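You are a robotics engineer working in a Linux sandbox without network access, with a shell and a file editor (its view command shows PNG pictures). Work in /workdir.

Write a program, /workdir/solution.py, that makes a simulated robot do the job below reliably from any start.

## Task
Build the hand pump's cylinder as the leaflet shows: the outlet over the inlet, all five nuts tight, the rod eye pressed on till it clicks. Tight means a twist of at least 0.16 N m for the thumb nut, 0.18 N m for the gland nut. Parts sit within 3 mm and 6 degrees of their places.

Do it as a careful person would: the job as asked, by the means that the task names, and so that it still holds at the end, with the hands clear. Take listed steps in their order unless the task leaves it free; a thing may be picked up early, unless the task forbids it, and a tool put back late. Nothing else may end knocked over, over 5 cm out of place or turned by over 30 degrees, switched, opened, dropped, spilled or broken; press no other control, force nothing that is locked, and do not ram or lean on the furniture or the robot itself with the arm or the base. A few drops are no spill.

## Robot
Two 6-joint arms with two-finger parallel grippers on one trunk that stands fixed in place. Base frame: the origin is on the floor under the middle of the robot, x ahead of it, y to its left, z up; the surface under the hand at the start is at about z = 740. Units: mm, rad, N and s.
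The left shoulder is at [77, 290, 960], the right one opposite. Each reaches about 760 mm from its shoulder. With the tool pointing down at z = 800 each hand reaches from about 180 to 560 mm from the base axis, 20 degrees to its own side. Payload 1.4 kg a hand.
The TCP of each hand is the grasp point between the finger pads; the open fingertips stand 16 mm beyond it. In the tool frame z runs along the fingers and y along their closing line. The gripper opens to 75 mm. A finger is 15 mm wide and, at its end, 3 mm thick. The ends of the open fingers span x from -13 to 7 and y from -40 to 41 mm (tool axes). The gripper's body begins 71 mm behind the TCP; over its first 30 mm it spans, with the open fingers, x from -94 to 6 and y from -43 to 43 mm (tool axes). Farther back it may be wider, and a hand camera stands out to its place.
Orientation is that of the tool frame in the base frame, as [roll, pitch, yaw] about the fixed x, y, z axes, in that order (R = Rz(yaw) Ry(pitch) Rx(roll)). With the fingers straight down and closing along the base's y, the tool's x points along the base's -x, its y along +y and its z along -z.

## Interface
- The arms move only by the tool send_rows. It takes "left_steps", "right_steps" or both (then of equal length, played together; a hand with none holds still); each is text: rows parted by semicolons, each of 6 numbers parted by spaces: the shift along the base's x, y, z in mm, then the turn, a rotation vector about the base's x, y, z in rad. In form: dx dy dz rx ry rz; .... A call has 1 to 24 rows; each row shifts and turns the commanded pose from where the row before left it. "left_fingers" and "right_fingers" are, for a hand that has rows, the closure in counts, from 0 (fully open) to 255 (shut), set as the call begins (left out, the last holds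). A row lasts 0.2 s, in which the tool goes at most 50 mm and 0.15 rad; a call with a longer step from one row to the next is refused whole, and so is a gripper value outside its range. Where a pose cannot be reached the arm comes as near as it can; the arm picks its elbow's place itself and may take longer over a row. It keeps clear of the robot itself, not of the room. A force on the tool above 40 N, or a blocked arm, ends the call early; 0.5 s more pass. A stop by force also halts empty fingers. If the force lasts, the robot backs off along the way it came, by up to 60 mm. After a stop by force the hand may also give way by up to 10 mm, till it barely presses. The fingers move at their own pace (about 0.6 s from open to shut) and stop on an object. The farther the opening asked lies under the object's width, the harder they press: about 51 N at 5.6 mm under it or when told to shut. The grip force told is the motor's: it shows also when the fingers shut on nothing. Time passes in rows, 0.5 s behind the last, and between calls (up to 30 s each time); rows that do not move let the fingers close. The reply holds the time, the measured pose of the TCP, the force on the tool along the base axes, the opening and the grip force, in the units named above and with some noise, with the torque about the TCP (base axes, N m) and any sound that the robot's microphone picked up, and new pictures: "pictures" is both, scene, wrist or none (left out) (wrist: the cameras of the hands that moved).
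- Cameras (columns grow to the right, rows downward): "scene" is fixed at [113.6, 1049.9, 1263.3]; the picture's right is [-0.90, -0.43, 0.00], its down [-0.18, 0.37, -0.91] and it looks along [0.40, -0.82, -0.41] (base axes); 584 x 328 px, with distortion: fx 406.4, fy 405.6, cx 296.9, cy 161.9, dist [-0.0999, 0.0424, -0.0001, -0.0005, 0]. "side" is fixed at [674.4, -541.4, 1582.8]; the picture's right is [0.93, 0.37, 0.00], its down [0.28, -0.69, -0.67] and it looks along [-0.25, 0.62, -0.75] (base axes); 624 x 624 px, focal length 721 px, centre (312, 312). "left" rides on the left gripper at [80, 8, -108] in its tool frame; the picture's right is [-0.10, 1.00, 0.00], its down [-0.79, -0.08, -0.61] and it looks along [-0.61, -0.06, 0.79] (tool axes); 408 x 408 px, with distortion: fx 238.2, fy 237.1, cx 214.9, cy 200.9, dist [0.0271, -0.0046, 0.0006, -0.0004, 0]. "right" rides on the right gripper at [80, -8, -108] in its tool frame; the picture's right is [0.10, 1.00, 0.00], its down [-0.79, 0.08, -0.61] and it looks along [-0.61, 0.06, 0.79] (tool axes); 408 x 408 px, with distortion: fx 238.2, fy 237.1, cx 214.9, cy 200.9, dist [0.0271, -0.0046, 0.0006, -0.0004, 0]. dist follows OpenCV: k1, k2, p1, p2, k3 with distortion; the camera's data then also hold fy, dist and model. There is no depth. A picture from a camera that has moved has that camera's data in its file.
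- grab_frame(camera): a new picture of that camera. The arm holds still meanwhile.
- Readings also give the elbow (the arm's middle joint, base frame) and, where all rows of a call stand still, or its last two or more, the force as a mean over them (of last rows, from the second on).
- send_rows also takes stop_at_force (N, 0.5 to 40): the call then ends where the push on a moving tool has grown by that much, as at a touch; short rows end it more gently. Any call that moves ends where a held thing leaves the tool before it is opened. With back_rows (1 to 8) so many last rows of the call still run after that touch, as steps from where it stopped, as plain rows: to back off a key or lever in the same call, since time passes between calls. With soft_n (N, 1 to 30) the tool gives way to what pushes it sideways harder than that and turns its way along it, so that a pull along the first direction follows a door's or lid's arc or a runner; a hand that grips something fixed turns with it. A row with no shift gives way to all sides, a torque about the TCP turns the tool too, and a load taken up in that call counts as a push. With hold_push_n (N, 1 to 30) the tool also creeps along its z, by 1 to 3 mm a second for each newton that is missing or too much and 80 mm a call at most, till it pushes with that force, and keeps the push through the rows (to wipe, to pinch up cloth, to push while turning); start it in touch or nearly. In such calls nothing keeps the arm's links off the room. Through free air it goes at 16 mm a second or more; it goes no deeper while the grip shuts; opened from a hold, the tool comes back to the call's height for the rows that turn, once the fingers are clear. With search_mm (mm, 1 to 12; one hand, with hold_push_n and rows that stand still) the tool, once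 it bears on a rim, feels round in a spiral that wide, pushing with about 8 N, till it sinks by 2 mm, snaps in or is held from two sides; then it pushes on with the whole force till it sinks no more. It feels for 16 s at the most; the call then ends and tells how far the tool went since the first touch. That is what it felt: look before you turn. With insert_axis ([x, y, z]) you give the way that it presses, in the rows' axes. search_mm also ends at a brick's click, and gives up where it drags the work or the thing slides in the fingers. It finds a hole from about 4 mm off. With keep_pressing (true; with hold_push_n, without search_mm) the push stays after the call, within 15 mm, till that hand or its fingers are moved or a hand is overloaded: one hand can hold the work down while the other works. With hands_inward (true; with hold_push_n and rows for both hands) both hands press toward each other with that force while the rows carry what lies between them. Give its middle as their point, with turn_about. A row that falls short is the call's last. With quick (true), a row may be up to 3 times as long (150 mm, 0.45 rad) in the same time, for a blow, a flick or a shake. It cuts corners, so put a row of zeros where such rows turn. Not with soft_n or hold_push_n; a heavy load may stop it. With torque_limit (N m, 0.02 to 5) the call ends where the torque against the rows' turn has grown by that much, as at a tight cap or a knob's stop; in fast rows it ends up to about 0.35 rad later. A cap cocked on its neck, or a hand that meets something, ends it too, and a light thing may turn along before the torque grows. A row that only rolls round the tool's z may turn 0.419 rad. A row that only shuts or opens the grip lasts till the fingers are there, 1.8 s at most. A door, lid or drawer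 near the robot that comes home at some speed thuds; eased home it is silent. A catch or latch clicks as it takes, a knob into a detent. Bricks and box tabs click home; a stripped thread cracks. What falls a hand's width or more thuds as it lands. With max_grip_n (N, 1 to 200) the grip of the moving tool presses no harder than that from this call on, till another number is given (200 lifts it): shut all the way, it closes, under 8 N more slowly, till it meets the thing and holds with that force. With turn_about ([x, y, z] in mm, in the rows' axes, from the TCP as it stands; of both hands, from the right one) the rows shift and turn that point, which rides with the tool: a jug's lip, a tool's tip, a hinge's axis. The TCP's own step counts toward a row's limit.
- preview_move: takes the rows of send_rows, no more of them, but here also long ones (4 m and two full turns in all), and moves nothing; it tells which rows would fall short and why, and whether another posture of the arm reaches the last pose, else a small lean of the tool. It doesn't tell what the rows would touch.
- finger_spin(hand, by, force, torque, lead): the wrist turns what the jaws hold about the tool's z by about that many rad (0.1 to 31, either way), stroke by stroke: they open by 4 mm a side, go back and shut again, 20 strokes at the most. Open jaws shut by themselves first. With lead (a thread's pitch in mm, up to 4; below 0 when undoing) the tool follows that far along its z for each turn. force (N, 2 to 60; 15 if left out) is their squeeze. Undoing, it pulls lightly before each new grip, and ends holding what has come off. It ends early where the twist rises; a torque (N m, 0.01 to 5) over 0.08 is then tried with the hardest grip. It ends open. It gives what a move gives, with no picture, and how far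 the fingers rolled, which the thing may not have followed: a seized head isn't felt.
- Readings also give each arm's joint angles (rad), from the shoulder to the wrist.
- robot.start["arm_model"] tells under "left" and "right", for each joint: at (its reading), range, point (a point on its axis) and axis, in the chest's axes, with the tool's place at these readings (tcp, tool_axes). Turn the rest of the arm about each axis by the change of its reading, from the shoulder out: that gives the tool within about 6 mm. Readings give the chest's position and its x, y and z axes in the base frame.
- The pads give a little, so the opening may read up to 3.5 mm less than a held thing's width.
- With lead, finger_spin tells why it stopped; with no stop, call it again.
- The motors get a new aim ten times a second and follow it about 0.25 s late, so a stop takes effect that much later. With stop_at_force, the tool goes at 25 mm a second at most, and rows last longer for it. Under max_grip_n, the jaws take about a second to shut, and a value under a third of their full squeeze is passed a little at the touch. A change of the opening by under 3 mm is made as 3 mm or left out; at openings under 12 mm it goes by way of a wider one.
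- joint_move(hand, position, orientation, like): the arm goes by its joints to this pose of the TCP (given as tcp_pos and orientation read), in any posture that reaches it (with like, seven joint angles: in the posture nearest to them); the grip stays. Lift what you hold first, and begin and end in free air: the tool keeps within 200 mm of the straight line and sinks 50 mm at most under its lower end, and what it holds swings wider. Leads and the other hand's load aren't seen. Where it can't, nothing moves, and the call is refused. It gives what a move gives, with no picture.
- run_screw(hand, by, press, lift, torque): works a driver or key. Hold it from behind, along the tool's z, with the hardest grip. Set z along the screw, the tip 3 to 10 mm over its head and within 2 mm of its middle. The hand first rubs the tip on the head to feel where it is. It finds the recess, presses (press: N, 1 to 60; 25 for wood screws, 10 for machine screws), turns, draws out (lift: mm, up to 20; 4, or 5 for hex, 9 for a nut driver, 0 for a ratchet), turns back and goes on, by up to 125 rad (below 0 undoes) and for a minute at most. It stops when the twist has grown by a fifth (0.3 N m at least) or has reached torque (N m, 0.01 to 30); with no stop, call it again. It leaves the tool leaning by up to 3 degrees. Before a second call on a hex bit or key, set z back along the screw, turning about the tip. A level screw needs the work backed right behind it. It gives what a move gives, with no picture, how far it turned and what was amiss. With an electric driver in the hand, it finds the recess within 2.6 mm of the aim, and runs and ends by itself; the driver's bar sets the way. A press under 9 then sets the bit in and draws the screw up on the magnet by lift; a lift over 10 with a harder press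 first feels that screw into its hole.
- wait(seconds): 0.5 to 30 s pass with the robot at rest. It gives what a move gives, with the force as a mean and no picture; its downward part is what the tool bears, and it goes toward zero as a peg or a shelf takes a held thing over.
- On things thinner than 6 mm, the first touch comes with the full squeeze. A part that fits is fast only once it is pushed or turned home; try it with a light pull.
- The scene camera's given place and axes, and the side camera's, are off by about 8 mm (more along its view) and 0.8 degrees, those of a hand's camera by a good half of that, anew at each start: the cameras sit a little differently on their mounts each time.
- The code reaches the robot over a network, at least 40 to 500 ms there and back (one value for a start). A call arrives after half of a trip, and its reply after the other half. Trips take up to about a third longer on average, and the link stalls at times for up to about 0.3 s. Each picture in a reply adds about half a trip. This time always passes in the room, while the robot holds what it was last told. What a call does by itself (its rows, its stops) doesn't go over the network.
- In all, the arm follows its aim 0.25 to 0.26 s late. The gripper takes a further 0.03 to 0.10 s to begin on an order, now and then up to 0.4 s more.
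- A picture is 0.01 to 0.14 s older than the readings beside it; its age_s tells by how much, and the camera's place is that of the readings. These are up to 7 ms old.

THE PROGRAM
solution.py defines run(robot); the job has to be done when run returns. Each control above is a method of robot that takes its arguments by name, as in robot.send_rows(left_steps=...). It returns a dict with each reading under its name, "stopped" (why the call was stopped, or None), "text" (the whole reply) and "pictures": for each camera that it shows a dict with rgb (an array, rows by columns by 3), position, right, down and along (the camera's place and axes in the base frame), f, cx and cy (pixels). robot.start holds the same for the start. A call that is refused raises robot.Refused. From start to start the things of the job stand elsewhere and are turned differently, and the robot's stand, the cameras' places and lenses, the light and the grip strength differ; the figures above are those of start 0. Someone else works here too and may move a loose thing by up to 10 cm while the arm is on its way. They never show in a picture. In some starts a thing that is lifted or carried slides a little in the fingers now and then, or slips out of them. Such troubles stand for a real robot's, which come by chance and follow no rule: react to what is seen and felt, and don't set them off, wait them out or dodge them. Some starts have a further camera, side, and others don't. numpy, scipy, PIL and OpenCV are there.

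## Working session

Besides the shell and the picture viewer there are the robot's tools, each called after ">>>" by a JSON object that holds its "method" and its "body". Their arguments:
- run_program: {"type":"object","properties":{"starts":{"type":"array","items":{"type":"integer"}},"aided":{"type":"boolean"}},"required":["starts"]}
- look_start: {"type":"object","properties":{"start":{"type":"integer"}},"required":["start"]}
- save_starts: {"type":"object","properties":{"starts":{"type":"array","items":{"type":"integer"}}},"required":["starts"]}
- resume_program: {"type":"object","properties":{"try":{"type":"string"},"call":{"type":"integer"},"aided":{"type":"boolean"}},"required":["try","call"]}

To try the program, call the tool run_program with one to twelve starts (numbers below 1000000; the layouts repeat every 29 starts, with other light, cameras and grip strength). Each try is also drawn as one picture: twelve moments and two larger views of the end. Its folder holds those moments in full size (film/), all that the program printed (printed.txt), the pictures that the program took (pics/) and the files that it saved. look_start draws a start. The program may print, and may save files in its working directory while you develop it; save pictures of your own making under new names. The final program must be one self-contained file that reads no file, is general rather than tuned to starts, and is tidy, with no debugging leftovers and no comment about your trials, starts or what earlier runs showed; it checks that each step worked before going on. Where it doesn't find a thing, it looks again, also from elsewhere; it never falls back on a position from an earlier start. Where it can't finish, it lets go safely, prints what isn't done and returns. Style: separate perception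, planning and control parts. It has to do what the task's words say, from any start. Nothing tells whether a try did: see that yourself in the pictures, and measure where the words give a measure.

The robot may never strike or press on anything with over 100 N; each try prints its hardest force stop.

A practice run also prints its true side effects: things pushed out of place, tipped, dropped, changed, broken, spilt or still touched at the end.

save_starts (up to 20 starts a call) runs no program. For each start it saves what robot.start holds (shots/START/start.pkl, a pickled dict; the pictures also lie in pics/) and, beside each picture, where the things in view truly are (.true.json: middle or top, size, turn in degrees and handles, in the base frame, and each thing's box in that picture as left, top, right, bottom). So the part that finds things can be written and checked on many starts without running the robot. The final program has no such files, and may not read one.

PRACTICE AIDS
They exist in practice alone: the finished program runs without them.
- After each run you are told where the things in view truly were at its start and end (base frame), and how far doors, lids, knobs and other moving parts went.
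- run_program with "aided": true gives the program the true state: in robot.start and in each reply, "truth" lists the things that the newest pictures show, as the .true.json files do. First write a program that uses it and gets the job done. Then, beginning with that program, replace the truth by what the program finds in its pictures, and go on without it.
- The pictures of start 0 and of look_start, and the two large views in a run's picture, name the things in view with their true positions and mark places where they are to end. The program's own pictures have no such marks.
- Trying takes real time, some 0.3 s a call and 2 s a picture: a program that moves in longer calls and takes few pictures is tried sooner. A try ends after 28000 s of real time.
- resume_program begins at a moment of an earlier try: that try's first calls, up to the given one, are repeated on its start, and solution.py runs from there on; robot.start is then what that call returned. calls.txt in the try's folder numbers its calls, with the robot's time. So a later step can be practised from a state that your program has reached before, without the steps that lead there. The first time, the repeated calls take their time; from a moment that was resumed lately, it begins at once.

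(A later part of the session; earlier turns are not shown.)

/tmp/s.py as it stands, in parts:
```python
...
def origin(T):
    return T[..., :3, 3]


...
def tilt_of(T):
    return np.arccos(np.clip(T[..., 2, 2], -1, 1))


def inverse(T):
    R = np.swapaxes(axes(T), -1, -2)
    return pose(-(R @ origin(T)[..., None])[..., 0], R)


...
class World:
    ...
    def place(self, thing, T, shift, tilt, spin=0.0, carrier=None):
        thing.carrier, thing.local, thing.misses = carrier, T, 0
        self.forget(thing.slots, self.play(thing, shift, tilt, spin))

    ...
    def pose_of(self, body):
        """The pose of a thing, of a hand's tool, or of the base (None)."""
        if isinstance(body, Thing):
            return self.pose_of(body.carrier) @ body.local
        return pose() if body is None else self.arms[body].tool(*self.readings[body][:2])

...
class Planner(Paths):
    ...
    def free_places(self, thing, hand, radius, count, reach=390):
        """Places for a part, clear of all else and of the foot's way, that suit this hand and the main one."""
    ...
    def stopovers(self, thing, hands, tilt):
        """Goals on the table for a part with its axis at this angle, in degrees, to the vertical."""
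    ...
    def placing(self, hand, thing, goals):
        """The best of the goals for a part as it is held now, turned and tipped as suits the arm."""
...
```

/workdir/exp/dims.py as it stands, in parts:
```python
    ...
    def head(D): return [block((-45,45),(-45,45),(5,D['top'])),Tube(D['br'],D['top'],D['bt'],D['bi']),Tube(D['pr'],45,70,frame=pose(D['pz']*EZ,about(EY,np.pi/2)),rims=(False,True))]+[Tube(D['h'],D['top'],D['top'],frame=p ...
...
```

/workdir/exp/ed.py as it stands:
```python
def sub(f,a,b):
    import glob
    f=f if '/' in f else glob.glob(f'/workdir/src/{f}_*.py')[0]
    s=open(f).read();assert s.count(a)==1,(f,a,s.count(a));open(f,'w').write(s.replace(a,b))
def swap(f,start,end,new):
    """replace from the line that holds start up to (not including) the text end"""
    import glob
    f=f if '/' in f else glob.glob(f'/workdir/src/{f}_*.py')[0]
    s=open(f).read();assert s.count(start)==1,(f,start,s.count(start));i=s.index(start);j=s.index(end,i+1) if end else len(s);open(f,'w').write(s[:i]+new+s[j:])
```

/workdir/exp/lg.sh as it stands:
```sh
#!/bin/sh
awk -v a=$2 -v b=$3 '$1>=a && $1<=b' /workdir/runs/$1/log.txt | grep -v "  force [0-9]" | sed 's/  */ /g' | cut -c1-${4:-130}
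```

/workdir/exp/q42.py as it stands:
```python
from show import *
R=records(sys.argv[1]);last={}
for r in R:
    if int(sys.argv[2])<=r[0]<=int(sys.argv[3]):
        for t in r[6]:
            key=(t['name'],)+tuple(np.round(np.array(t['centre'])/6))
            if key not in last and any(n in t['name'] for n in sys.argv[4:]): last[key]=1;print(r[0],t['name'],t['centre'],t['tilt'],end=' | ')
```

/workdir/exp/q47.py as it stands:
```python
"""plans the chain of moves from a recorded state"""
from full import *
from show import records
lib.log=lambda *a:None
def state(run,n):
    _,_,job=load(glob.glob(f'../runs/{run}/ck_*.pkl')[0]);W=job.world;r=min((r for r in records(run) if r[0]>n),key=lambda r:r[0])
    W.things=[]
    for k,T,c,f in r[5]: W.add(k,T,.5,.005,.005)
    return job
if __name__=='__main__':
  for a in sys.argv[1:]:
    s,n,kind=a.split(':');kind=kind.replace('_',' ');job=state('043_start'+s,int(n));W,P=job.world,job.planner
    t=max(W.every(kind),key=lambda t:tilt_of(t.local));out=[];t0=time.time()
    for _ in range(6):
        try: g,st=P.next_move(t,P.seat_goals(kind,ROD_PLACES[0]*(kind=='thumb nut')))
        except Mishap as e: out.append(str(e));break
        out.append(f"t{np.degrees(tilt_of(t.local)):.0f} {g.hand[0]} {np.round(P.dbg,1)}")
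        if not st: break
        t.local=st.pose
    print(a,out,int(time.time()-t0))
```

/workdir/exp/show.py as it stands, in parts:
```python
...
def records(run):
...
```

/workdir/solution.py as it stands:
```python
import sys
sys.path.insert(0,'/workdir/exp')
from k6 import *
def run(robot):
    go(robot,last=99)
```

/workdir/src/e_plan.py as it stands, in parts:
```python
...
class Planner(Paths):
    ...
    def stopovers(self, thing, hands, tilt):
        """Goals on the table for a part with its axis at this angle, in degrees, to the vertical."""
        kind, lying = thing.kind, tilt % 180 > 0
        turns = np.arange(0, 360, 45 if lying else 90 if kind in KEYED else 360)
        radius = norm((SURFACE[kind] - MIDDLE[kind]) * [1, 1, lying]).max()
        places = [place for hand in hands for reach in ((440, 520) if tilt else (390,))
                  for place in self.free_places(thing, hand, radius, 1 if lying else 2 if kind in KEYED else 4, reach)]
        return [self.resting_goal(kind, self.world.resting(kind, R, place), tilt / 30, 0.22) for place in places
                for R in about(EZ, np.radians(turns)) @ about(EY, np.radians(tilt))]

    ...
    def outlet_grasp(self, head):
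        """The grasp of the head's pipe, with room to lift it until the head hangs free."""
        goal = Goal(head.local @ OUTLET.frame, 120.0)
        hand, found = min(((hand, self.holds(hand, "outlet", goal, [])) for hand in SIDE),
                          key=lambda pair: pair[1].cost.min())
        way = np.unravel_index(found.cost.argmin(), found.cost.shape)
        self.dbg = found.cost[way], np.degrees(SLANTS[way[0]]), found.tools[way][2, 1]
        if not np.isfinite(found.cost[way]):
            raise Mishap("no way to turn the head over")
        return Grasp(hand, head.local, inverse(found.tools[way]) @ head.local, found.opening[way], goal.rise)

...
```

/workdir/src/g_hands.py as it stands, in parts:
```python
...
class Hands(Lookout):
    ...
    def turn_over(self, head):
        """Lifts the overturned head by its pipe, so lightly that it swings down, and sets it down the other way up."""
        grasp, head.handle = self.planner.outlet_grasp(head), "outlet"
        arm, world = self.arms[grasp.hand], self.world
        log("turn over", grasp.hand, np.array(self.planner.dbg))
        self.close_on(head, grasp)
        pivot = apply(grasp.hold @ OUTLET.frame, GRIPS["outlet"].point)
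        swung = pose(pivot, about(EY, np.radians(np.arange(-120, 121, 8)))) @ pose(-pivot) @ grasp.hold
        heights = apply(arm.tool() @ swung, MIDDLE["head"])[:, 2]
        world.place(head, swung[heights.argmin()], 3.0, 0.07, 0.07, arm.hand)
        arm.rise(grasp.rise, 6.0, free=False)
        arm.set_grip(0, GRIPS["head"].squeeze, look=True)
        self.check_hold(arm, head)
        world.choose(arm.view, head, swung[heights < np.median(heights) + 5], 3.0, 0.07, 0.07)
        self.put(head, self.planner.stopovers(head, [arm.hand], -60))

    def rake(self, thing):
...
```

>>> {"method": "run_program", "body": {"starts": [29,30,33,36,38,41], "aided": true}}

```text
start 29: the program ran to its end; ended at 702 s after 196 calls; force stops 0; side effects: none; picture: runs/046_start29/film.png
truly, at the start (base frame, mm): valve ball middle [638.0, 112.0, 749.0], turned -70.0 degrees; barrel seal middle [531.0, -42.0, 762.0], turned 0.0 degrees; clear barrel middle [495.0, 401.0, 797.0], turned -146.0 degrees; pump piston middle [616.0, 47.0, 821.0], turned -174.0 degrees; valve disc middle [532.0, -127.0, 762.0], turned 0.0 degrees; cylinder head middle [339.0, 382.0, 757.0], turned 146.0 degrees; gland seal middle [471.0, -27.0, 762.0], turned 0.0 degrees; rubber buffer middle [706.0, -151.0, 745.0], turned 75.0 degrees; thumb nut middle [353.0, -60.0, 747.0], turned -4.0 degrees; thumb nut middle [345.0, -239.0, 747.0], turned -176.0 degrees; thumb nut middle [482.0, -219.0, 759.0], turned 160.0 degrees; thumb nut middle [357.0, 100.0, 747.0], turned -175.0 degrees; gland nut middle [415.0, -266.0, 748.0], turned 58.0 degrees; rod eye middle [400.0, -176.0, 761.0], turned 140.0 degrees; parts board middle [472.0, -112.0, 752.0], turned -90.0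 degrees; cylinder foot middle [494.0, 121.0, 824.0], turned -90.0 degrees
truly, at the end (base frame, mm): valve ball middle [638.0, 112.0, 749.0], turned -70.0 degrees; barrel seal middle [531.0, -42.0, 762.0], turned 0.0 degrees; clear barrel middle [495.0, 401.0, 797.0], turned -146.0 degrees; pump piston middle [616.0, 47.0, 821.0], turned -174.0 degrees; valve disc middle [532.0, -127.0, 762.0], turned 0.0 degrees; cylinder head middle [419.0, 559.0, 757.0], turned -135.0 degrees; gland seal middle [471.0, -27.0, 762.0], turned 0.0 degrees; rubber buffer middle [706.0, -151.0, 745.0], turned 75.0 degrees; thumb nut middle [353.0, -60.0, 747.0], turned -4.0 degrees; thumb nut middle [345.0, -239.0, 747.0], turned -176.0 degrees; thumb nut middle [482.0, -219.0, 759.0], turned 160.0 degrees; thumb nut middle [357.0, 100.0, 747.0], turned -175.0 degrees; gland nut middle [415.0, -266.0, 748.0], turned 58.0 degrees; rod eye middle [400.0, -176.0, 761.0], turned 140.0 degrees; pump leaflet middle [714.0, 496.0, 873.0], turned -77.0 degrees; cylinder foot middle [494.0, 121.0, 824.0], turned -90.0 degrees
@71 180/179 -> 0 in 24 m1; @106 180/179 -> 0 in 23 m1; @140 180/179 -> 0 in 22 m1; @173 180/179 -> 0 in 23 m1
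survey@58 missing [] t=702.4 pics=120 real=1209 cpu=132 mem=393

start 30: the program ran to its end; ended at 428 s after 100 calls; force stops 0; side effects: pump head is still touched; picture: runs/046_start30/film.png
truly, at the start (base frame, mm): valve ball middle [265.0, -294.0, 749.0], turned 142.0 degrees; barrel seal middle [460.0, -147.0, 762.0], turned -34.0 degrees; clear barrel middle [649.0, 147.0, 797.0], turned -151.0 degrees; pump piston middle [715.0, 352.0, 821.0], turned 44.0 degrees; valve disc middle [414.0, -219.0, 762.0], turned -34.0 degrees; cylinder head middle [484.0, 187.0, 757.0], turned 26.0 degrees; gland seal middle [419.0, -101.0, 762.0], turned -34.0 degrees; rubber buffer middle [310.0, 1.0, 745.0], turned -111.0 degrees; thumb nut middle [321.0, -322.0, 747.0], turned -63.0 degrees; thumb nut middle [426.0, -360.0, 747.0], turned -167.0 degrees; thumb nut middle [526.0, -268.0, 747.0], turned -68.0 degrees; thumb nut middle [259.0, -118.0, 747.0], turned 68.0 degrees; gland nut middle [463.0, -289.0, 748.0], turned 33.0 degrees; rod eye middle [237.0, -180.0, 749.0], turned -42.0 degrees; parts board middle [373.0, -173.0, 752.0], turned -124.0 degrees; cylinder foot middle [520.0, 9.0, 824.0], turned -124.0 degrees
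truly, at the end (base frame, mm): valve ball middle [265.0, -294.0, 749.0], turned 142.0 degrees; barrel seal middle [460.0, -147.0, 762.0], turned -34.0 degrees; clear barrel middle [649.0, 147.0, 797.0], turned -151.0 degrees; pump piston middle [715.0, 352.0, 821.0], turned 44.0 degrees; valve disc middle [414.0, -219.0, 762.0], turned -34.0 degrees; cylinder head middle [467.0, 155.0, 823.0], turned -135.0 degrees; gland seal middle [419.0, -101.0, 762.0], turned -34.0 degrees; rubber buffer middle [310.0, 1.0, 745.0], turned -111.0 degrees; thumb nut middle [321.0, -322.0, 747.0], turned -63.0 degrees; thumb nut middle [426.0, -360.0, 747.0], turned -167.0 degrees; thumb nut middle [526.0, -268.0, 747.0], turned -68.0 degrees; thumb nut middle [259.0, -118.0, 747.0], turned 68.0 degrees; gland nut middle [463.0, -289.0, 748.0], turned 33.0 degrees; rod eye middle [237.0, -180.0, 749.0], turned -42.0 degrees; cylinder foot middle [520.0, 9.0, 824.0], turned -124.0 degrees; parts board middle [373.0, -173.0, 752.0], turned -124.0 degrees
@69 180/179 -> 0 in 24 m1; @100 FAIL ['the head cannot be placed as it is held.', 'the head cannot be placed as it is held.']
survey@57 missing [] t=427.4 pics=69 real=818 cpu=87 mem=387

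start 33: the program ran to its end; ended at 898 s after 219 calls; force stops 0; side effects: none; picture: runs/046_start33/film.png
truly, at the start (base frame, mm): valve ball middle [384.0, -120.0, 749.0], turned -14.0 degrees; barrel seal middle [536.0, 57.0, 762.0], turned 10.0 degrees; clear barrel middle [319.0, 309.0, 797.0], turned -166.0 degrees; pump piston middle [492.0, 474.0, 821.0], turned 106.0 degrees; valve disc middle [553.0, -26.0, 762.0], turned 10.0 degrees; cylinder head middle [344.0, 465.0, 757.0], turned -45.0 degrees; gland seal middle [474.0, 61.0, 762.0], turned 10.0 degrees; rubber buffer middle [553.0, 218.0, 745.0], turned 103.0 degrees; thumb nut middle [601.0, -164.0, 747.0], turned 8.0 degrees; thumb nut middle [534.0, -185.0, 747.0], turned -146.0 degrees; thumb nut middle [344.0, 30.0, 747.0], turned 71.0 degrees; thumb nut middle [393.0, 97.0, 747.0], turned -90.0 degrees; gland nut middle [624.0, 70.0, 748.0], turned 138.0 degrees; rod eye middle [483.0, 21.0, 761.0], turned -39.0 degrees; cylinder foot middle [470.0, 210.0, 824.0], turned -80.0 degrees; parts board middle [492.0, -22.0, 752.0], turned -80.0 degrees
truly, at the end (base frame, mm): valve ball middle [384.0, -120.0, 749.0], turned -14.0 degrees; barrel seal middle [536.0, 57.0, 762.0], turned 10.0 degrees; clear barrel middle [319.0, 309.0, 797.0], turned -166.0 degrees; pump piston middle [492.0, 474.0, 821.0], turned 106.0 degrees; valve disc middle [553.0, -26.0, 762.0], turned 10.0 degrees; cylinder head middle [412.0, 572.0, 797.0], turned -138.0 degrees; gland seal middle [474.0, 61.0, 762.0], turned 10.0 degrees; rubber buffer middle [553.0, 218.0, 745.0], turned 103.0 degrees; thumb nut middle [601.0, -164.0, 747.0], turned 8.0 degrees; thumb nut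 middle [534.0, -185.0, 747.0], turned -146.0 degrees; thumb nut middle [344.0, 30.0, 747.0], turned 71.0 degrees; thumb nut middle [393.0, 97.0, 747.0], turned -90.0 degrees; gland nut middle [624.0, 70.0, 748.0], turned 138.0 degrees; rod eye middle [483.0, 21.0, 761.0], turned -39.0 degrees; cylinder foot middle [470.0, 210.0, 824.0], turned -80.0 degrees
@69 FAIL ['the head was not found.', 'the head was not found.']
survey@57 missing [] t=897.4 pics=177 real=1064 cpu=180 mem=387

start 36: the program ran to its end; ended at 639 s after 165 calls; force stops 0; side effects: none; picture: runs/046_start36/film.png
truly, at the start (base frame, mm): valve ball middle [360.0, -228.0, 749.0], turned 23.0 degrees; barrel seal middle [553.0, -122.0, 762.0], turned 4.0 degrees; clear barrel middle [575.0, 338.0, 797.0], turned 5.0 degrees; pump piston middle [577.0, 243.0, 821.0], turned -27.0 degrees; valve disc middle [561.0, -207.0, 762.0], turned 4.0 degrees; cylinder head middle [345.0, 225.0, 757.0], turned -111.0 degrees; gland seal middle [492.0, -112.0, 762.0], turned 4.0 degrees; rubber buffer middle [420.0, -163.0, 757.0], turned 24.0 degrees; thumb nut middle [419.0, 1.0, 747.0], turned -37.0 degrees; thumb nut middle [676.0, -147.0, 747.0], turned 52.0 degrees; thumb nut middle [380.0, -100.0, 747.0], turned -177.0 degrees; thumb nut middle [631.0, -334.0, 747.0], turned 11.0 degrees; gland nut middle [517.0, -61.0, 748.0], turned -9.0 degrees; rod eye middle [370.0, -149.0, 749.0], turned 0.0 degrees; cylinder foot middle [502.0, 37.0, 824.0], turned -86.0 degrees; parts board middle [500.0, -197.0, 752.0], turned -86.0 degrees
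truly, at the end (base frame, mm): valve ball middle [360.0, -228.0, 749.0], turned 23.0 degrees; barrel seal middle [553.0, -122.0, 762.0], turned 4.0 degrees; clear barrel middle [575.0, 338.0, 797.0], turned 5.0 degrees; pump piston middle [577.0, 243.0, 821.0], turned -27.0 degrees; valve disc middle [561.0, -207.0, 762.0], turned 4.0 degrees; cylinder head middle [397.0, 513.0, 757.0], turned -134.0 degrees; gland seal middle [492.0, -112.0, 762.0], turned 4.0 degrees; rubber buffer middle [420.0, -163.0, 757.0], turned 24.0 degrees; thumb nut middle [419.0, 1.0, 747.0], turned -37.0 degrees; thumb nut middle [676.0, -147.0, 747.0], turned 52.0 degrees; thumb nut middle [380.0, -100.0, 747.0], turned -177.0 degrees; thumb nut middle [631.0, -334.0, 747.0], turned 11.0 degrees; gland nut middle [517.0, -61.0, 748.0], turned -9.0 degrees; rod eye middle [370.0, -149.0, 749.0], turned 0.0 degrees; parts board middle [500.0, -197.0, 752.0], turned -86.0 degrees; cylinder foot middle [502.0, 37.0, 824.0], turned -86.0 degrees
@76 180/179 -> 0 in 22 m1; @109 180/179 -> 0 in 22 m1; @142 180/179 -> 0 in 23 m1
survey@61 missing [] t=638.9 pics=107 real=810 cpu=119 mem=394

start 38: the program ran to its end; ended at 719 s after 194 calls; force stops 0; side effects: none; picture: runs/046_start38/film.png
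truly, at the start (base frame, mm): valve ball middle [617.0, 97.0, 749.0], turned -1.0 degrees; barrel seal middle [504.0, 69.0, 762.0], turned 15.0 degrees; clear barrel middle [422.0, 414.0, 797.0], turned -37.0 degrees; pump piston middle [527.0, 463.0, 821.0], turned -40.0 degrees; valve disc middle [528.0, -13.0, 762.0], turned 15.0 degrees; cylinder head middle [284.0, 406.0, 757.0], turned -89.0 degrees; gland seal middle [442.0, 68.0, 762.0], turned 15.0 degrees; rubber buffer middle [456.0, 152.0, 745.0], turned -75.0 degrees; thumb nut middle [281.0, 300.0, 747.0], turned -142.0 degrees; thumb nut middle [383.0, 156.0, 747.0], turned -36.0 degrees; thumb nut middle [668.0, -3.0, 747.0], turned 64.0 degrees; thumb nut middle [622.0, -132.0, 747.0], turned 30.0 degrees; gland nut middle [397.0, 327.0, 748.0], turned -35.0 degrees; rod eye middle [564.0, 194.0, 749.0], turned -81.0 degrees; cylinder foot middle [469.0, 246.0, 824.0], turned -76.0 degrees; parts board middle [466.0, -14.0, 752.0], turned -75.0 degrees
truly, at the end (base frame, mm): valve ball middle [617.0, 97.0, 749.0], turned -1.0 degrees; barrel seal middle [504.0, 69.0, 762.0], turned 15.0 degrees; clear barrel middle [424.0, 414.0, 797.0], turned -37.0 degrees; pump piston middle [527.0, 463.0, 821.0], turned -40.0 degrees; valve disc middle [528.0, -13.0, 762.0], turned 15.0 degrees; cylinder head middle [356.0, 442.0, 757.0], turned -49.0 degrees; gland seal middle [442.0, 68.0, 762.0], turned 15.0 degrees; rubber buffer middle [456.0, 152.0, 745.0], turned -75.0 degrees; thumb nut middle [281.0, 300.0, 747.0], turned -142.0 degrees; thumb nut middle [383.0, 156.0, 747.0], turned -36.0 degrees; thumb nut middle [668.0, -3.0, 747.0], turned 64.0 degrees; thumb nut middle [622.0, -132.0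, 747.0], turned 30.0 degrees; gland nut middle [397.0, 327.0, 748.0], turned -35.0 degrees; rod eye middle [564.0, 194.0, 749.0], turned -81.0 degrees; cylinder foot middle [469.0, 246.0, 824.0], turned -76.0 degrees; pump leaflet middle [725.0, 460.0, 873.0], turned -78.0 degrees
@61 180/179 -> 0 in 24 m2; @93 0/0 -> 0 in 6 m0; @107 0/0 -> 0 in 6 m0; @120 0/0 -> 0 in 6 m0; @137 180/179 -> 0 in 23 m1; @171 FAIL ['no way to turn the head over.', 'no way to turn the head over.']
survey@53 missing [] t=718.6 pics=120 real=889 cpu=131 mem=386

start 41: the program ran to its end; ended at 708 s after 176 calls; force stops 0; side effects: none; picture: runs/046_start41/film.png
truly, at the start (base frame, mm): valve ball middle [649.0, -208.0, 749.0], turned -68.0 degrees; barrel seal middle [552.0, -1.0, 762.0], turned 14.0 degrees; clear barrel middle [415.0, 404.0, 797.0], turned -151.0 degrees; pump piston middle [266.0, 367.0, 821.0], turned -85.0 degrees; valve disc middle [574.0, -83.0, 762.0], turned 14.0 degrees; cylinder head middle [375.0, 263.0, 757.0], turned -149.0 degrees; gland seal middle [490.0, 0.0, 762.0], turned 14.0 degrees; rubber buffer middle [421.0, -102.0, 757.0], turned -73.0 degrees; thumb nut middle [642.0, -157.0, 750.0], turned 129.0 degrees; thumb nut middle [363.0, -75.0, 747.0], turned 111.0 degrees; thumb nut middle [675.0, -118.0, 747.0], turned -99.0 degrees; thumb nut middle [369.0, 88.0, 747.0], turned 6.0 degrees; gland nut middle [581.0, 238.0, 748.0], turned -49.0 degrees; rod eye middle [413.0, -12.0, 761.0], turned -58.0 degrees; cylinder foot middle [477.0, 148.0, 824.0], turned -76.0 degrees; parts board middle [512.0, -83.0, 752.0], turned -76.0 degrees
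truly, at the end (base frame, mm): valve ball middle [649.0, -208.0, 749.0], turned -68.0 degrees; barrel seal middle [552.0, -1.0, 762.0], turned 14.0 degrees; clear barrel middle [415.0, 404.0, 797.0], turned -151.0 degrees; pump piston middle [266.0, 367.0, 821.0], turned -85.0 degrees; valve disc middle [574.0, -83.0, 762.0], turned 14.0 degrees; cylinder head middle [419.0, 579.0, 757.0], turned -135.0 degrees; gland seal middle [490.0, 0.0, 762.0], turned 14.0 degrees; rubber buffer middle [421.0, -102.0, 757.0], turned -73.0 degrees; thumb nut middle [642.0, -157.0, 750.0], turned 129.0 degrees; thumb nut middle [363.0, -75.0, 747.0], turned 111.0 degrees; thumb nut middle [675.0, -118.0, 747.0], turned -99.0 degrees; thumb nut middle [369.0, 88.0, 747.0], turned 6.0 degrees; gland nut middle [581.0, 238.0, 748.0], turned -49.0 degrees; rod eye middle [413.0, -12.0, 761.0], turned -58.0 degrees; pump leaflet middle [765.0, 399.0, 873.0], turned -75.0 degrees; cylinder foot middle [477.0, 148.0, 824.0], turned -76.0 degrees
@84 180/179 -> 0 in 22 m1; @117 180/179 -> 0 in 24 m1; @152 180/179 -> 0 in 24 m1
survey@72 missing [] t=707.3 pics=115 real=887 cpu=123 mem=391
```

```bash
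cd /workdir/exp; ./lg.sh 046_start30 56 101 170; echo; ./lg.sh 046_start33 57 75 170; echo; ./lg.sh 046_start38 53 194 150 | grep -v "miss \|large"
```

```text
 57 spot [ 266. -294. 752.] [('ball', (0.4), 8), ('ball', (0.61), 1)]
 57 have board [ 373.54 -171.86 745.83] 0 1.0
 57 have foot [527.26 20.75 823.27] 0 0.51
 57 have head [473.79 182.48 757.57] 0 0.55
 57 have piston [717.15 354.58 821.53] 0 0.52
 57 have barrel [650.76 149.51 797.43] 0 0.33
 57 have buffer [311.39 1.21 745.05] 0 0.79
 57 have thumb nut [ 259.66 -117.07 747.02] 0 0.72
 57 have gland seal [ 419.24 -100.09 762.67] 0 0.77
 57 have disc [ 414.88 -217.57 762.62] 0 0.8
 57 have barrel seal [ 460.7 -146.14 762.5 ] 0 0.71
 57 have thumb nut [ 526.25 -266.7 746.93] 0 0.72
 57 have thumb nut [ 426.84 -359.66 747.07] 0 0.74
 57 have gland nut [ 463.69 -288.05 748.56] 0 0.63
 57 have thumb nut [ 322.04 -321.64 747.1 ] 0 0.73
 57 have eye [ 238.04 -179.58 749. ] 89 0.64
 57 have ball [ 265.57 -292.32 749.17] 0 0.61
 57 ===== flip
 57 turn over left [ 0.92 110. 0. ]
 59 hover head ((0.88), (1.5), 86)
 61 miss [ 0.19 -0.28 1.2 ] 0
 62 width 12.2
 64 chose 0.8 3.93 [16.13 -1.25 67.42] 114.25 [0.91 0.1 ]
 65 surprise [ -3. -13. -1. -39. -20. -0.] [2.9, -0.6, -1.2]
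 67 put [-1.65 0.84 1.05 -0. 0.01 0. ]
 69 flip the head is to be looked for where it was put
 69 ===== recover
 74 large head 0.46 [495. 224. 775.]
 76 turn over left [ 1.33 -57. 0. ]
 77 hover head ((0.76), (1.1), 268)
 79 miss [-1.42 -0.1 -0.52] 0
 80 width 12.2
 82 chose 0.86 5.08 [10.52 -0.69 71.56] 114.34 [0.91 0.08]
 85 put [-3.54 -2.46 0.57 -0. 0.01 -0.01]
 87 !! the head is to be looked for where it was put.
 91 large head 0.5 [496. 184. 740.]
 93 ===== flip
 93 turn over right [ 1. -57. -0.]
 95 hover head ((0.9), (0.3), 216)
 97 miss [-0.98 -1.53 -2.12] 0
 98 width 11.9
 100 chose 0.79 4.12 [ 2.63 0.49 69.68] 93.39 [-1. -0.02]
 100 flip the head cannot be placed as it is held
 100 ===== recover
 100 !! the head cannot be placed as it is held.
 100 !! the head cannot be placed as it is held.
 100 !! the head cannot be placed as it is held.
 100 !! the head cannot be placed as it is held.
 100 !! the head cannot be placed as it is held.
 100 !! the head cannot be placed as it is held.
 100 !! the head cannot be placed as it is held.
 100 !! the head cannot be placed as it is held.

 57 spot [ 534. -184. 752.] [('thumb nut', (0.72), 0)]
 57 have board [492.77 -21.49 745.58] 0 1.0
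 57 have foot [469.39 223.37 823.25] 0 0.39
 57 have head [337.79 475.25 757.49] 0 0.5
 57 have piston [495.71 475.2 821.59] 0 0.49
 57 have barrel [321.71 310.98 797.61] 0 0.2
 57 have thumb nut [345.1 31.66 747.3 ] 0 0.67
 57 have thumb nut [394.13 98.08 747.24] 0 0.6
 57 have ball [ 384.95 -118.99 749.21] 0 0.55
 57 have eye [483.88 22.16 761.21] 87 0.62
 57 have gland seal [475.71 62.05 762.58] 0 0.65
 57 have barrel seal [537.52 57.92 762.28] 0 0.81
 57 have disc [554.55 -25.27 761.95] 0 0.73
 57 have buffer [555.22 218.11 744.93] 0 0.77
 57 have thumb nut [ 601.51 -163.44 747.02] 0 0.69
 57 have gland nut [625.25 70.96 748.52] 0 0.63
 57 have thumb nut [ 535.2 -184.35 746.98] 0 0.72
 57 ===== flip
 57 turn over left [ 0.57 90. -0. ]
 59 hover head ((0.86), (0.4), 143)
 61 miss [-1.21 -0.35 -0.47] 0
 62 width 12.2
 64 moved head [-16.69 17.24 1.27 0.25 0.25 0. ] 0.37 14.08 0.75
 64 chose 0.76 2.25 [ 5.18 0.09 69.43] 104.27 [ 0.97 -0. ]
 65 surprise [ -1. -11. -9. -33. 1. 1.] [3.0, 1.3, -1.0]
 67 put [-3.69 -0.9 -0.52 -0. 0.01 0.01]
 69 flip the head is to be looked for where it was put
 69 ===== recover
 73 large head 0.44 [403. 564. 775.]
 75 turn over left [ 1.04 -57. -0. ]

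 53 spot [280. 308. 752.] [('thumb nut', (0.72), 0)]
 53 have board [466.83 -12.59 745.67] 0 1.0
 53 have foot [465.93 259.59 823.7 ] 0 0.48
 53 have head [283.27 419.31 757.61] 0 0.52
 53 have piston [526.77 465.44 821.59] 0 0.48
 53 have barrel [422.14 415.72 797.41] 0 0.27
 53 have thumb nut [384.21 157.61 747.01] 0 0.74
 53 have buffer [456.26 153.22 745.03] 0 0.77
 53 have gland seal [442.78 69.16 762.61] 0 0.74
 53 have barrel seal [504.37 70.02 762.68] 0 0.79
 53 have eye [564.22 195.6 749.58] 89 0.59
 53 have thumb nut [668.12 -2.43 746.98] 0 0.53
 53 have disc [528.67 -11.26 762.5 ] 0 0.81
 53 have thumb nut [ 624.14 -130.78 746.96] 0 0.74
 53 have ball [617.08 97.29 749.28] 0 0.58
 53 have gland nut [396.68 328.2 748.44] 0 0.58
 53 have thumb nut [280.84 301.33 747.14] 0 0.72
 53 ===== flip
 53 turn over left [ 0.7 90. -0. ]
 54 hover head ((0.89), (0.9), 138)
 57 width 12.2
 59 chose 0.83 2.11 [-3.31 0.46 71.83] 95.76 [ 0.99 -0.04]
 60 [60] stopped in row 17 (left hand): the held thing left the tool; the commanded pose is now the measured one
 61 surprise [ 8. -21. 13. 12. 14. -12.] [0.6, 0.9, -0.3]
 61 flip the left arm was stopped on its way: stopped in row 17 (left hand): the held thing left the tool; the commanded pose is now the measured one
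 61 ===== recover
 61 !! the head slipped out of the fingers.
 68 turn over left [ 0.85 80. -0. ]
 69 hover head ((0.83), (0.4), 215)
 72 width 12.2
 74 chose 0.75 3.08 [17.25 0.54 69.3 ] 87.72 [-1. -0.05]
 77 put [-2.33 -4.31 -0.58 -0.01 0.01 -0.01]
 79 !! the head is to be looked for where it was put.
 85 ===== flip
 85 turn over left [ 1.02 -57. -0. ]
 86 hover head ((0.88), (0.6), 215)
 89 width 11.9
 90 [90] stopped in row 21 (left hand): the held thing left the tool; the commanded pose is now the measured one
 93 flip the head slipped out of the fingers
 93 ===== recover
 99 ===== flip
 99 turn over left [ 1.99 -57. 0.17]
 100 hover head ((0.91), (0.5), 214)
 103 width 11.9
 104 [104] stopped in row 21 (left hand): the held thing left the tool; the commanded pose is now the measured one
 107 flip the head slipped out of the fingers
 107 ===== recover
 113 ===== flip
 113 turn over left [ 1.19 70. -0. ]
 115 hover head ((0.91), (0.7), 183)
 118 width 0.0
 120 flip the head was not gripped
 120 ===== recover
 126 ===== flip
 126 turn over left [ 1.41 -57. -0. ]
 127 hover head ((0.89), (3.6), 216)
 130 width 12.2
 132 chose 0.82 2.64 [36.66 -0.43 58.65] 62.73 [-0.89 0.03]
 135 put [-4.12 1.05 -0.92 -0.01 0.01 0. ]
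 137 flip the head is to be looked for where it was put
 137 ===== recover
 143 turn over left [ 0.66 90. -0. ]
 144 hover head ((0.88), (1.3), 183)
 147 width 12.2
 149 chose 0.73 1.22 [32.81 0.33 62.66] 71.2 [-0.95 -0.04]
 150 surprise [ -1. -12. -11. -32. 0. -2.] [2.5, 1.9, -2.5]
 152 put [-2.54 -2.96 -0.45 -0. 0.01 -0. ]
 154 !! the head is to be looked for where it was put.
 160 ===== flip
 160 turn over left [ 1.03 -57. 0. ]
 161 hover head ((0.89), (0.5), 215)
 164 width 11.9
 166 chose 0.79 5.13 [34.78 -0.38 58.9 ] 61.87 [-0.88 0.03]
 169 put [ 0.03 -3.41 -0.68 -0.01 0.01 -0.01]
 171 flip the head is to be looked for where it was put
 171 ===== recover
 177 turn over left [ 1.96 122. -0. ]
 178 hover head ((0.88), (0.6), 80)
 181 width 11.9
 183 moved head [-17.89 18.42 11. 0.31 0.28 0.01] 0.27 5.73 0.46
 183 chose 0.72 0.5 [61.18 -0.36 31.29] 32.7 [-0.54 0.02]
 183 !! the head cannot be placed as it is held.
 186 put [-0.59 -0.04 0.24 -0. -0. -0. ]
 188 !! the head is to be looked for where it was put.
 194 !! no way to turn the head over.
 194 !! no way to turn the head over.
 194 !! no way to turn the head over.
 194 !! no way to turn the head over.
 194 !! no way to turn the head over.
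 194 !! no way to turn the head over.
```

```bash
cd /workdir/exp; export OMP_NUM_THREADS=1; ./lg.sh 046_start33 75 100 170; grep -h "chose\|turn over\| put " ../runs/046_start{29,36,41}/log.txt | cut -c1-110; python show.py 046_start33 81 85r 88r 89r; python q42.py 046_start33 80 90 "cylinder head"; python q42.py 046_start38 176 194 "cylinder head"
```

```text
 75 turn over left [ 1.04 -57. -0. ]
 76 hover head ((0.76), (0.3), 270)
 78 miss [-1.12 -0.87 0.07] 0
 79 width 0.0
 81 !! the head was not gripped.
 85 large head 0.44 [480. 609. 775.]
 87 turn over left [ 1.01 -57. 0. ]
 88 hover head ((0.74), (0.4), 270)
 90 miss [-0.17 -0.4 -0.77] 0
 91 width 12.2
 93 chose 0.68 3.02 [ 9.6 0.01 71.91] 113.13 [0.92 0. ]
 93 !! the head cannot be placed as it is held.
 96 put [-5.04 -4.07 -0.69 -0.02 0.02 -0.01]
 98 !! the head is to be looked for where it was put.
  58 turn over left [  1.53 -57.    -0.  ]
  65    chose 0.78 3.14 [ 6.95  0.18 70.77] 90.33 [-1.   -0.01]
  69   put [-2.26  0.3  -0.53  0.01  0.01 -0.01]
  78 turn over left [ 0.68 90.   -0.  ]
  84    chose 0.72 3.83 [23.52  1.03 68.52] 82.08 [-0.99 -0.1 ]
  87   put [-2.41 -2.95  0.01 -0.    0.01 -0.  ]
  95 turn over left [  1.09 -57.    -0.  ]
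 101    chose 0.79 2.31 [37.57  0.13 60.16] 61.43 [-0.88 -0.01]
 104   put [-3.85  0.75  0.2   0.    0.01  0.  ]
 112 turn over left [ 0.69 90.   -0.  ]
 118    chose 0.71 3.76 [42.87 -0.28 55.68] 62.62 [-0.89 -0.03]
 121   put [-2.59 -3.52  0.11 -0.01  0.01 -0.  ]
 129 turn over left [  1.09 -57.     0.  ]
 135    chose 0.79 1.97 [38.61 -0.65 60.84] 62.14 [-0.88  0.05]
 138   put [-2.78 -0.58 -0.29 -0.01  0.   -0.  ]
 145 turn over left [ 0.71 90.   -0.  ]
 151    chose 0.72 3.16 [42.62 -0.26 56.08] 62.69 [-0.89 -0.02]
 154   put [-3.52 -2.62 -0.16 -0.01  0.01 -0.  ]
 162 turn over left [  1.09 -57.     0.  ]
 168    chose 0.78 2.97 [36.52 -0.35 60.79] 62.65 [-0.89  0.03]
 171   put [-5.05  0.37  0.62 -0.    0.01  0.01]
 179 turn over left [ 0.7 90.  -0. ]
 185    chose 0.69 4.97 [27.76  1.01 62.74] 76.3 [-0.97 -0.08]
 188   put [-3.8  -2.55  0.63 -0.    0.01 -0.  ]
  61 turn over left [ 0.62 90.    0.  ]
  71    chose 0.86 4.67 [-2.52  0.88 69.77] 94.46 [ 0.99 -0.07]
  74   put [-3.69  1.39 -0.55  0.01  0.01 -0.  ]
  81 turn over left [ 0.68 90.   -0.  ]
  87    chose 0.72 5.49 [21.43  1.18 68.58] 84.92 [-0.99 -0.1 ]
  90   put [-2.6  -3.12  0.37 -0.    0.01 -0.01]
  98 turn over left [  1.13 -57.    -0.  ]
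 104    chose 0.82 2.56 [22.24 -0.34 66.69] 77.56 [-0.98  0.02]
 107   put [-2.87  2.46 -0.54  0.01  0.01  0.  ]
 114 turn over left [ 0.69 90.   -0.  ]
 120    chose 0.71 2.83 [42.2   0.14 54.41] 61.04 [-0.87 -0.02]
 123   put [-0.88 -2.12  0.89  0.    0.01 -0.  ]
 131 turn over left [  1.12 -57.     0.  ]
 137    chose 0.74 5.92 [43.85 -1.83 53.68] 54.63 [-0.8   0.14]
 140   put [-3.57  1.46 -0.16 -0.01  0.01  0.01]
 147 turn over left [  1.01 110.    -0.  ]
 154    chose 0.73 1.45 [49.14  0.05 47.14] 51.28 [-0.78 -0.01]
 157   put [-1.99 -1.84  0.8  -0.    0.    0.  ]
  72 turn over left [  1.42 -57.    -0.  ]
  79    chose 0.72 7.28 [37.36 -0.56 58.09] 59.27 [-0.86  0.04]
  82   put [-3.79  0.61 -0.87 -0.    0.02 -0.  ]
  89 turn over left [ 0.75 90.   -0.  ]
  95    chose 0.68 3.84 [26.55  1.09 65.44] 78.49 [-0.98 -0.1 ]
  98   put [-2.52 -2.88 -0.02 -0.01  0.01 -0.  ]
 106 turn over left [  1.07 -57.    -0.  ]
 112    chose 0.68 4.55 [37.29 -1.25 57.99] 60.48 [-0.87  0.09]
 115   put [-2.32 -0.11 -0.41 -0.01  0.01  0.01]
 123 turn over left [ 0.86 90.   -0.  ]
 130    chose 0.67 1.56 [26.52  0.55 66.69] 78.13 [-0.98 -0.04]
 133   put [-3.58 -2.51  0.44 -0.01  0.01 -0.01]
 141 turn over left [  1.06 -57.    -0.  ]
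 147    chose 0.72 4.19 [21.3  -0.13 67.45] 77.65 [-0.98  0.01]
 150   put [-1.81  2.   -0.05  0.    0.01  0.  ]
 158 turn over left [ 0.81 90.   -0.  ]
 165    chose 0.69 2.42 [20.39  0.48 70.22] 84.17 [-0.99 -0.05]
 168   put [-3.12 -3.65  0.6  -0.01  0.01 -0.01]
82 cylinder head [468.0, 599.0, 757.0] 180 | 176 cylinder head [445.0, 541.0, 757.0] 180 | 183 cylinder head [461.0, 519.0, 830.0] 117 | 184 cylinder head [311.0, 486.0, 883.0] 117 | 188 cylinder head [356.0, 442.0, 757.0] 180 | 
```

View /workdir/v/a.png

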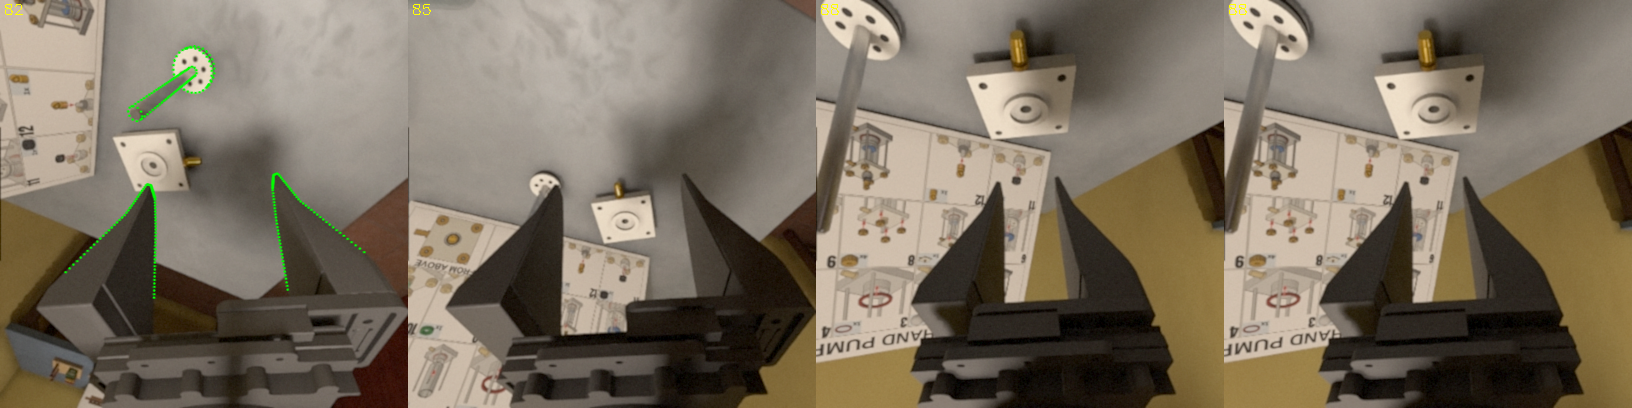

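```bash
cd /workdir/exp; export OMP_NUM_THREADS=1; cat > q51.py <<'E'
from q47 import *
for run,n in (('046_start33',93),('046_start30',100),('046_start38',183)):
    job=state(run,n-1);W,P=job.world,job.planner;r=min((r for r in records(run) if r[0]>n-1),key=lambda r:r[0]);h=r[1]
    W.readings[h]=Reading(*r[3]);head=W.the('head');head.handle='outlet';W.place(head,inverse(W.pose_of(h))@head.local,1,.01,.01,h)
    print(run,h,np.degrees(tilt_of(W.pose_of(head))),np.degrees(tilt_of(head.local)),[P.free_places(head,h,72,3,re) for re in (440,520)])
    for tilt in (-30,-45,-60,-70,-110,-120,-140):
        try: g=P.placing(h,head,P.stopovers(head,[h],tilt));print(tilt,round(P.dbg-tilt/30,1),origin(g.pose))
        except Mishap as e: print(tilt,e)
E
python q51.py
```

```text
046_start33 left 97.1608685966461 113.22339271833363 [[array([442., 600., 740.]), array([382., 528., 740.]), array([346., 480., 740.])], [array([466., 636., 740.]), array([430., 588., 740.]), array([478., 696., 740.])]]
-30 5.3 [435.81 606.19 758.17]
-45 the head cannot be placed as it is held
-60 the head cannot be placed as it is held
-70 the head cannot be placed as it is held
-110 0.1 [477.63 647.63 788.72]
-120 0.1 [476.72 646.72 788.37]
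-140 0.3 [473.95 643.95 783.33]
046_start30 right 99.07438244468212 50.885156751642015 [[array([478., 180., 740.]), array([526., 216., 740.]), array([562., 264., 740.])], [array([502., 192., 740.]), array([538., 240., 740.]), array([586., 276., 740.])]]
-30 the head cannot be placed as it is held
-45 the head cannot be placed as it is held
-60 0.0 [491.28 181.28 776.47]
-70 0.0 [490.37 180.37 780.58]
-110 the head cannot be placed as it is held
-120 the head cannot be placed as it is held
-140 the head cannot be placed as it is held
046_start38 left 116.78271657647942 32.47965043160007 [[array([418., 576., 740.]), array([370., 540., 740.]), array([442., 636., 740.])], [array([430., 600., 740.]), array([394., 552., 740.]), array([ 478., -228.,  740.])]]
-30 the head cannot be placed as it is held
-45 the head cannot be placed as it is held
-60 the head cannot be placed as it is held
-70 0.7 [401.56 576.   780.58]
-110 0.0 [418.37 588.37 788.72]
-120 0.0 [419.28 589.28 788.37]
-140 0.4 [418.   564.75 783.33]
```

```bash
cd /workdir/exp; export OMP_NUM_THREADS=1; PYTHONPATH=. python - <<'E'
from ed import *
sub('e','place), tilt / 30, 0.22) for place in places','place), abs(tilt) / 30, 0.22) for place in places')
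sub('g','''        self.put(head, self.planner.stopovers(head, [arm.hand], -60))
''','''        tilts = -45, -60, -70, 240  # from the last it falls back, but may then be taken better
        self.put(head, [goal for tilt in tilts for goal in self.planner.stopovers(head, [arm.hand], tilt)])
''')
sub('e','''goal = Goal(head.local @ OUTLET.frame, 120.0)''','''goal = Goal(head.local @ OUTLET.frame, 120.0, slant=0.1)''')
E
python q50.py | cut -c1-120; grep -c "" ../runs/045_start*/printed.txt; cat ../runs/045_start*/printed.txt | cut -c1-200; cat ../runs/044_start*/printed.txt | grep "^\[" | cut -c1-150
```

```text
043_start36 0 left [ 1.28 70.   -0.  ] hang 76.00000000017914 put 2.643009175180808 [454.   428.84 776.47] 77.0717782648
043_start36 90 left [  2.02 122.    -0.  ] hang 76.00000000020043 put 2.2770483231133753 [438.84 444.   776.47] 77.07177
043_start36 180 no way to turn the head over (np.float64(inf), np.float64(0.0), np.float64(-1.000088900579476e-12))
043_start36 270 left [  1.28 -57.     0.  ] hang 76.0000000001386 put 2.109323049988612 [469.16 444.   776.47] 77.071778
043_start38 0 left [  1.4 -57.    0. ] hang 76.0000000001386 put 2.063276815262879 [368.72 490.72 776.47] 77.07177826485
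043_start38 90 left [ 1.04 80.   -0.  ] hang 76.00000000018301 put 2.0487888977015642 [347.28 469.28 776.47] 77.07177826
043_start38 180 left [  1.73 110.    -0.  ] hang 76.00000000019584 put 2.1566267402543033 [347.28 469.28 776.47] 77.0717
043_start38 270 left [ 0.76 90.   -0.  ] hang 76.00000000018723 put 2.0780620764250197 [347.28 469.28 776.47] 77.0717782
043_start41 0 left [  1.39 110.    -0.  ] hang 76.00000000019584 put 2.0568918883728884 [491.28 673.28 776.47] 77.071778
043_start41 90 left [  1.23 110.    -0.  ] hang 76.00000000019584 put 2.056891888372904 [491.28 673.28 776.47] 77.071778
043_start41 180 left [ 1.23 70.   -0.  ] hang 76.00000000017914 put 2.143814960625847 [378.84 348.   776.47] 77.07177826
043_start41 270 left [  2.88 -57.    -0.34] hang 91.41402132127477 put 2.1396871415573275 [404.72 337.28 776.47] 77.0717
../runs/045_start70/printed.txt:6
../runs/045_start71/printed.txt:2
../runs/045_start74/printed.txt:4
../runs/045_start76/printed.txt:14
../runs/045_start79/printed.txt:4
../runs/045_start87/printed.txt:6
the left arm was stopped on its way: stopped in row 21 (left hand): the held thing left the tool; the commanded pose is now the measured one.
the thumb nut slipped out of the fingers.
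the piston cannot be placed as it is held.
the piston cannot be placed as it is held.
the thumb nut is not where it was.
The cylinder is built.
the thumb nut is not where it was.
The cylinder is built.
the barrel was stopped on its way in: stopped in row 1 (left hand): the force on the tool passed its limit at 40 N (the readings are from after the stop); the commanded pose is now the measured one.
the barrel is not yet home.
the thumb nut is to be looked for where it was drawn.
The cylinder is built.
the left arm was stopped on its way: stopped in row 11 (left hand): the held thing left the tool; the commanded pose is now the measured one.
the head slipped out of the fingers.
the head is not where it was.
the head is not where it was.
the head is not where it was.
the head is not where it was.
the head is not where it was.
the head is not where it was.
the head is not where it was.
the head is not where it was.
the head is not where it was.
the head is not where it was.
Stopped: a step failed too often.
Not done: fit head, fit thumb nut, run down thumb nut, fit thumb nut, run down thumb nut, fit thumb nut, run down thumb nut, fit thumb nut, run down thumb nut, tighten thumb nut, fit gland seal, fit g
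the piston cannot be placed as it is held.
the buffer is not where it was.
the lump is to be looked for where it was put.
The cylinder is built.
the thumb nut is not where it was.
the thumb nut slipped out of the fingers.
the thumb nut slipped out of the fingers.
the left arm was stopped on its way: stopped in row 6 (left hand): the held thing left the tool; the commanded pose is now the measured one.
the gland nut slipped out of the fingers.
The cylinder is built.
[780] the gland seal cannot be placed as it is held.
[1000] the lump is to be looked for where it was put.
[920] the buffer is to be looked for where it was drawn.
[935] the buffer is to be looked for where it was drawn.
[1033] the lump is to be looked for where it was put.
[508] the thumb nut slipped out of the fingers.
[124] the barrel seal was not gripped.
[284] the piston does not go on.
[112] the left arm was stopped on its way: stopped in row 8 (left hand): the held thing left the tool; the commanded pose is now the measured one.
[112] the barrel slipped out of the fingers.
[147] the barrel is not where it was.
[182] the barrel was not found.
[351] the thumb nut has turned in the fingers.
[353] the left arm was stopped on its way: stopped in row 18 (left hand): the held thing left the tool; the commanded pose is now the measured one.
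[353] the thumb nut slipped out of the fingers.
[793] the gland seal is not where it was.
[1003] no gland seal was found.
[1094] no gland seal was found.
[1175] no gland seal was found.
[83] the ball was not gripped.
[305] no ball was found.
[376] no ball was found.
[454] no ball was found.
[538] no ball was found.
[933] something is under the lump.
[937] something is under the lump.
[941] something is under the lump.
[946] the lump is to be looked for where it was put.
[289] the thumb nut is not between the fingers.
[450] the thumb nut is to be looked for where it was put.
[757] the left arm was stopped on its way: stopped in row 6 (left hand): the held thing left the tool; the commanded pose is now the measured one.
[757] the gland nut slipped out of the fingers.
[781] the gland nut slipped out of the fingers.
[1007] the lump slipped out of the fingers.
[69] no clear path for the left arm.
[69] no clear path for the left arm.
[902] the lump is to be looked for where it was put.
[72] the left arm was stopped on its way: out of reach.
[328] the head does not go down.
[331] the head is not yet home.
[217] the barrel does not go down.
[417] the thumb nut is not where it was.
```

```bash
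cd /workdir; export OMP_NUM_THREADS=1; python build.py; cp -r src old/src_047; cp solution.py old/solution_047.py; cd exp; timeout 500 python mock.py ../runs/035_start1/ck_53.pkl 2>&1 | tail -5 | cut -c1-300; free -m
```

```text
unused local surface step
unused local edges eye
undefined set() long [] lines 2973
fit ball 32 72; fit barrel seal 43 95; fit barrel 70 148; [116] the piston does not go on.
[119] the piston is not yet home.
fit piston 131 260; fit disc 148 292; fit head 174 345; fit thumb nut 190 374; run down thumb nut 207 410; fit thumb nut 236 471; run down thumb nut 253 505; fit thumb nut 281 564; run down thumb nut 298 599; fit thumb nut 327 658; run down thumb nut 344 694; tighten thumb nut 436 883; fit gland sea
[772] no eye was found.
[857] no eye was found.
               total        used        free      shared  buff/cache   available
Mem:            3984         419        3399          13         446        3565
Swap:              0           0           0
```

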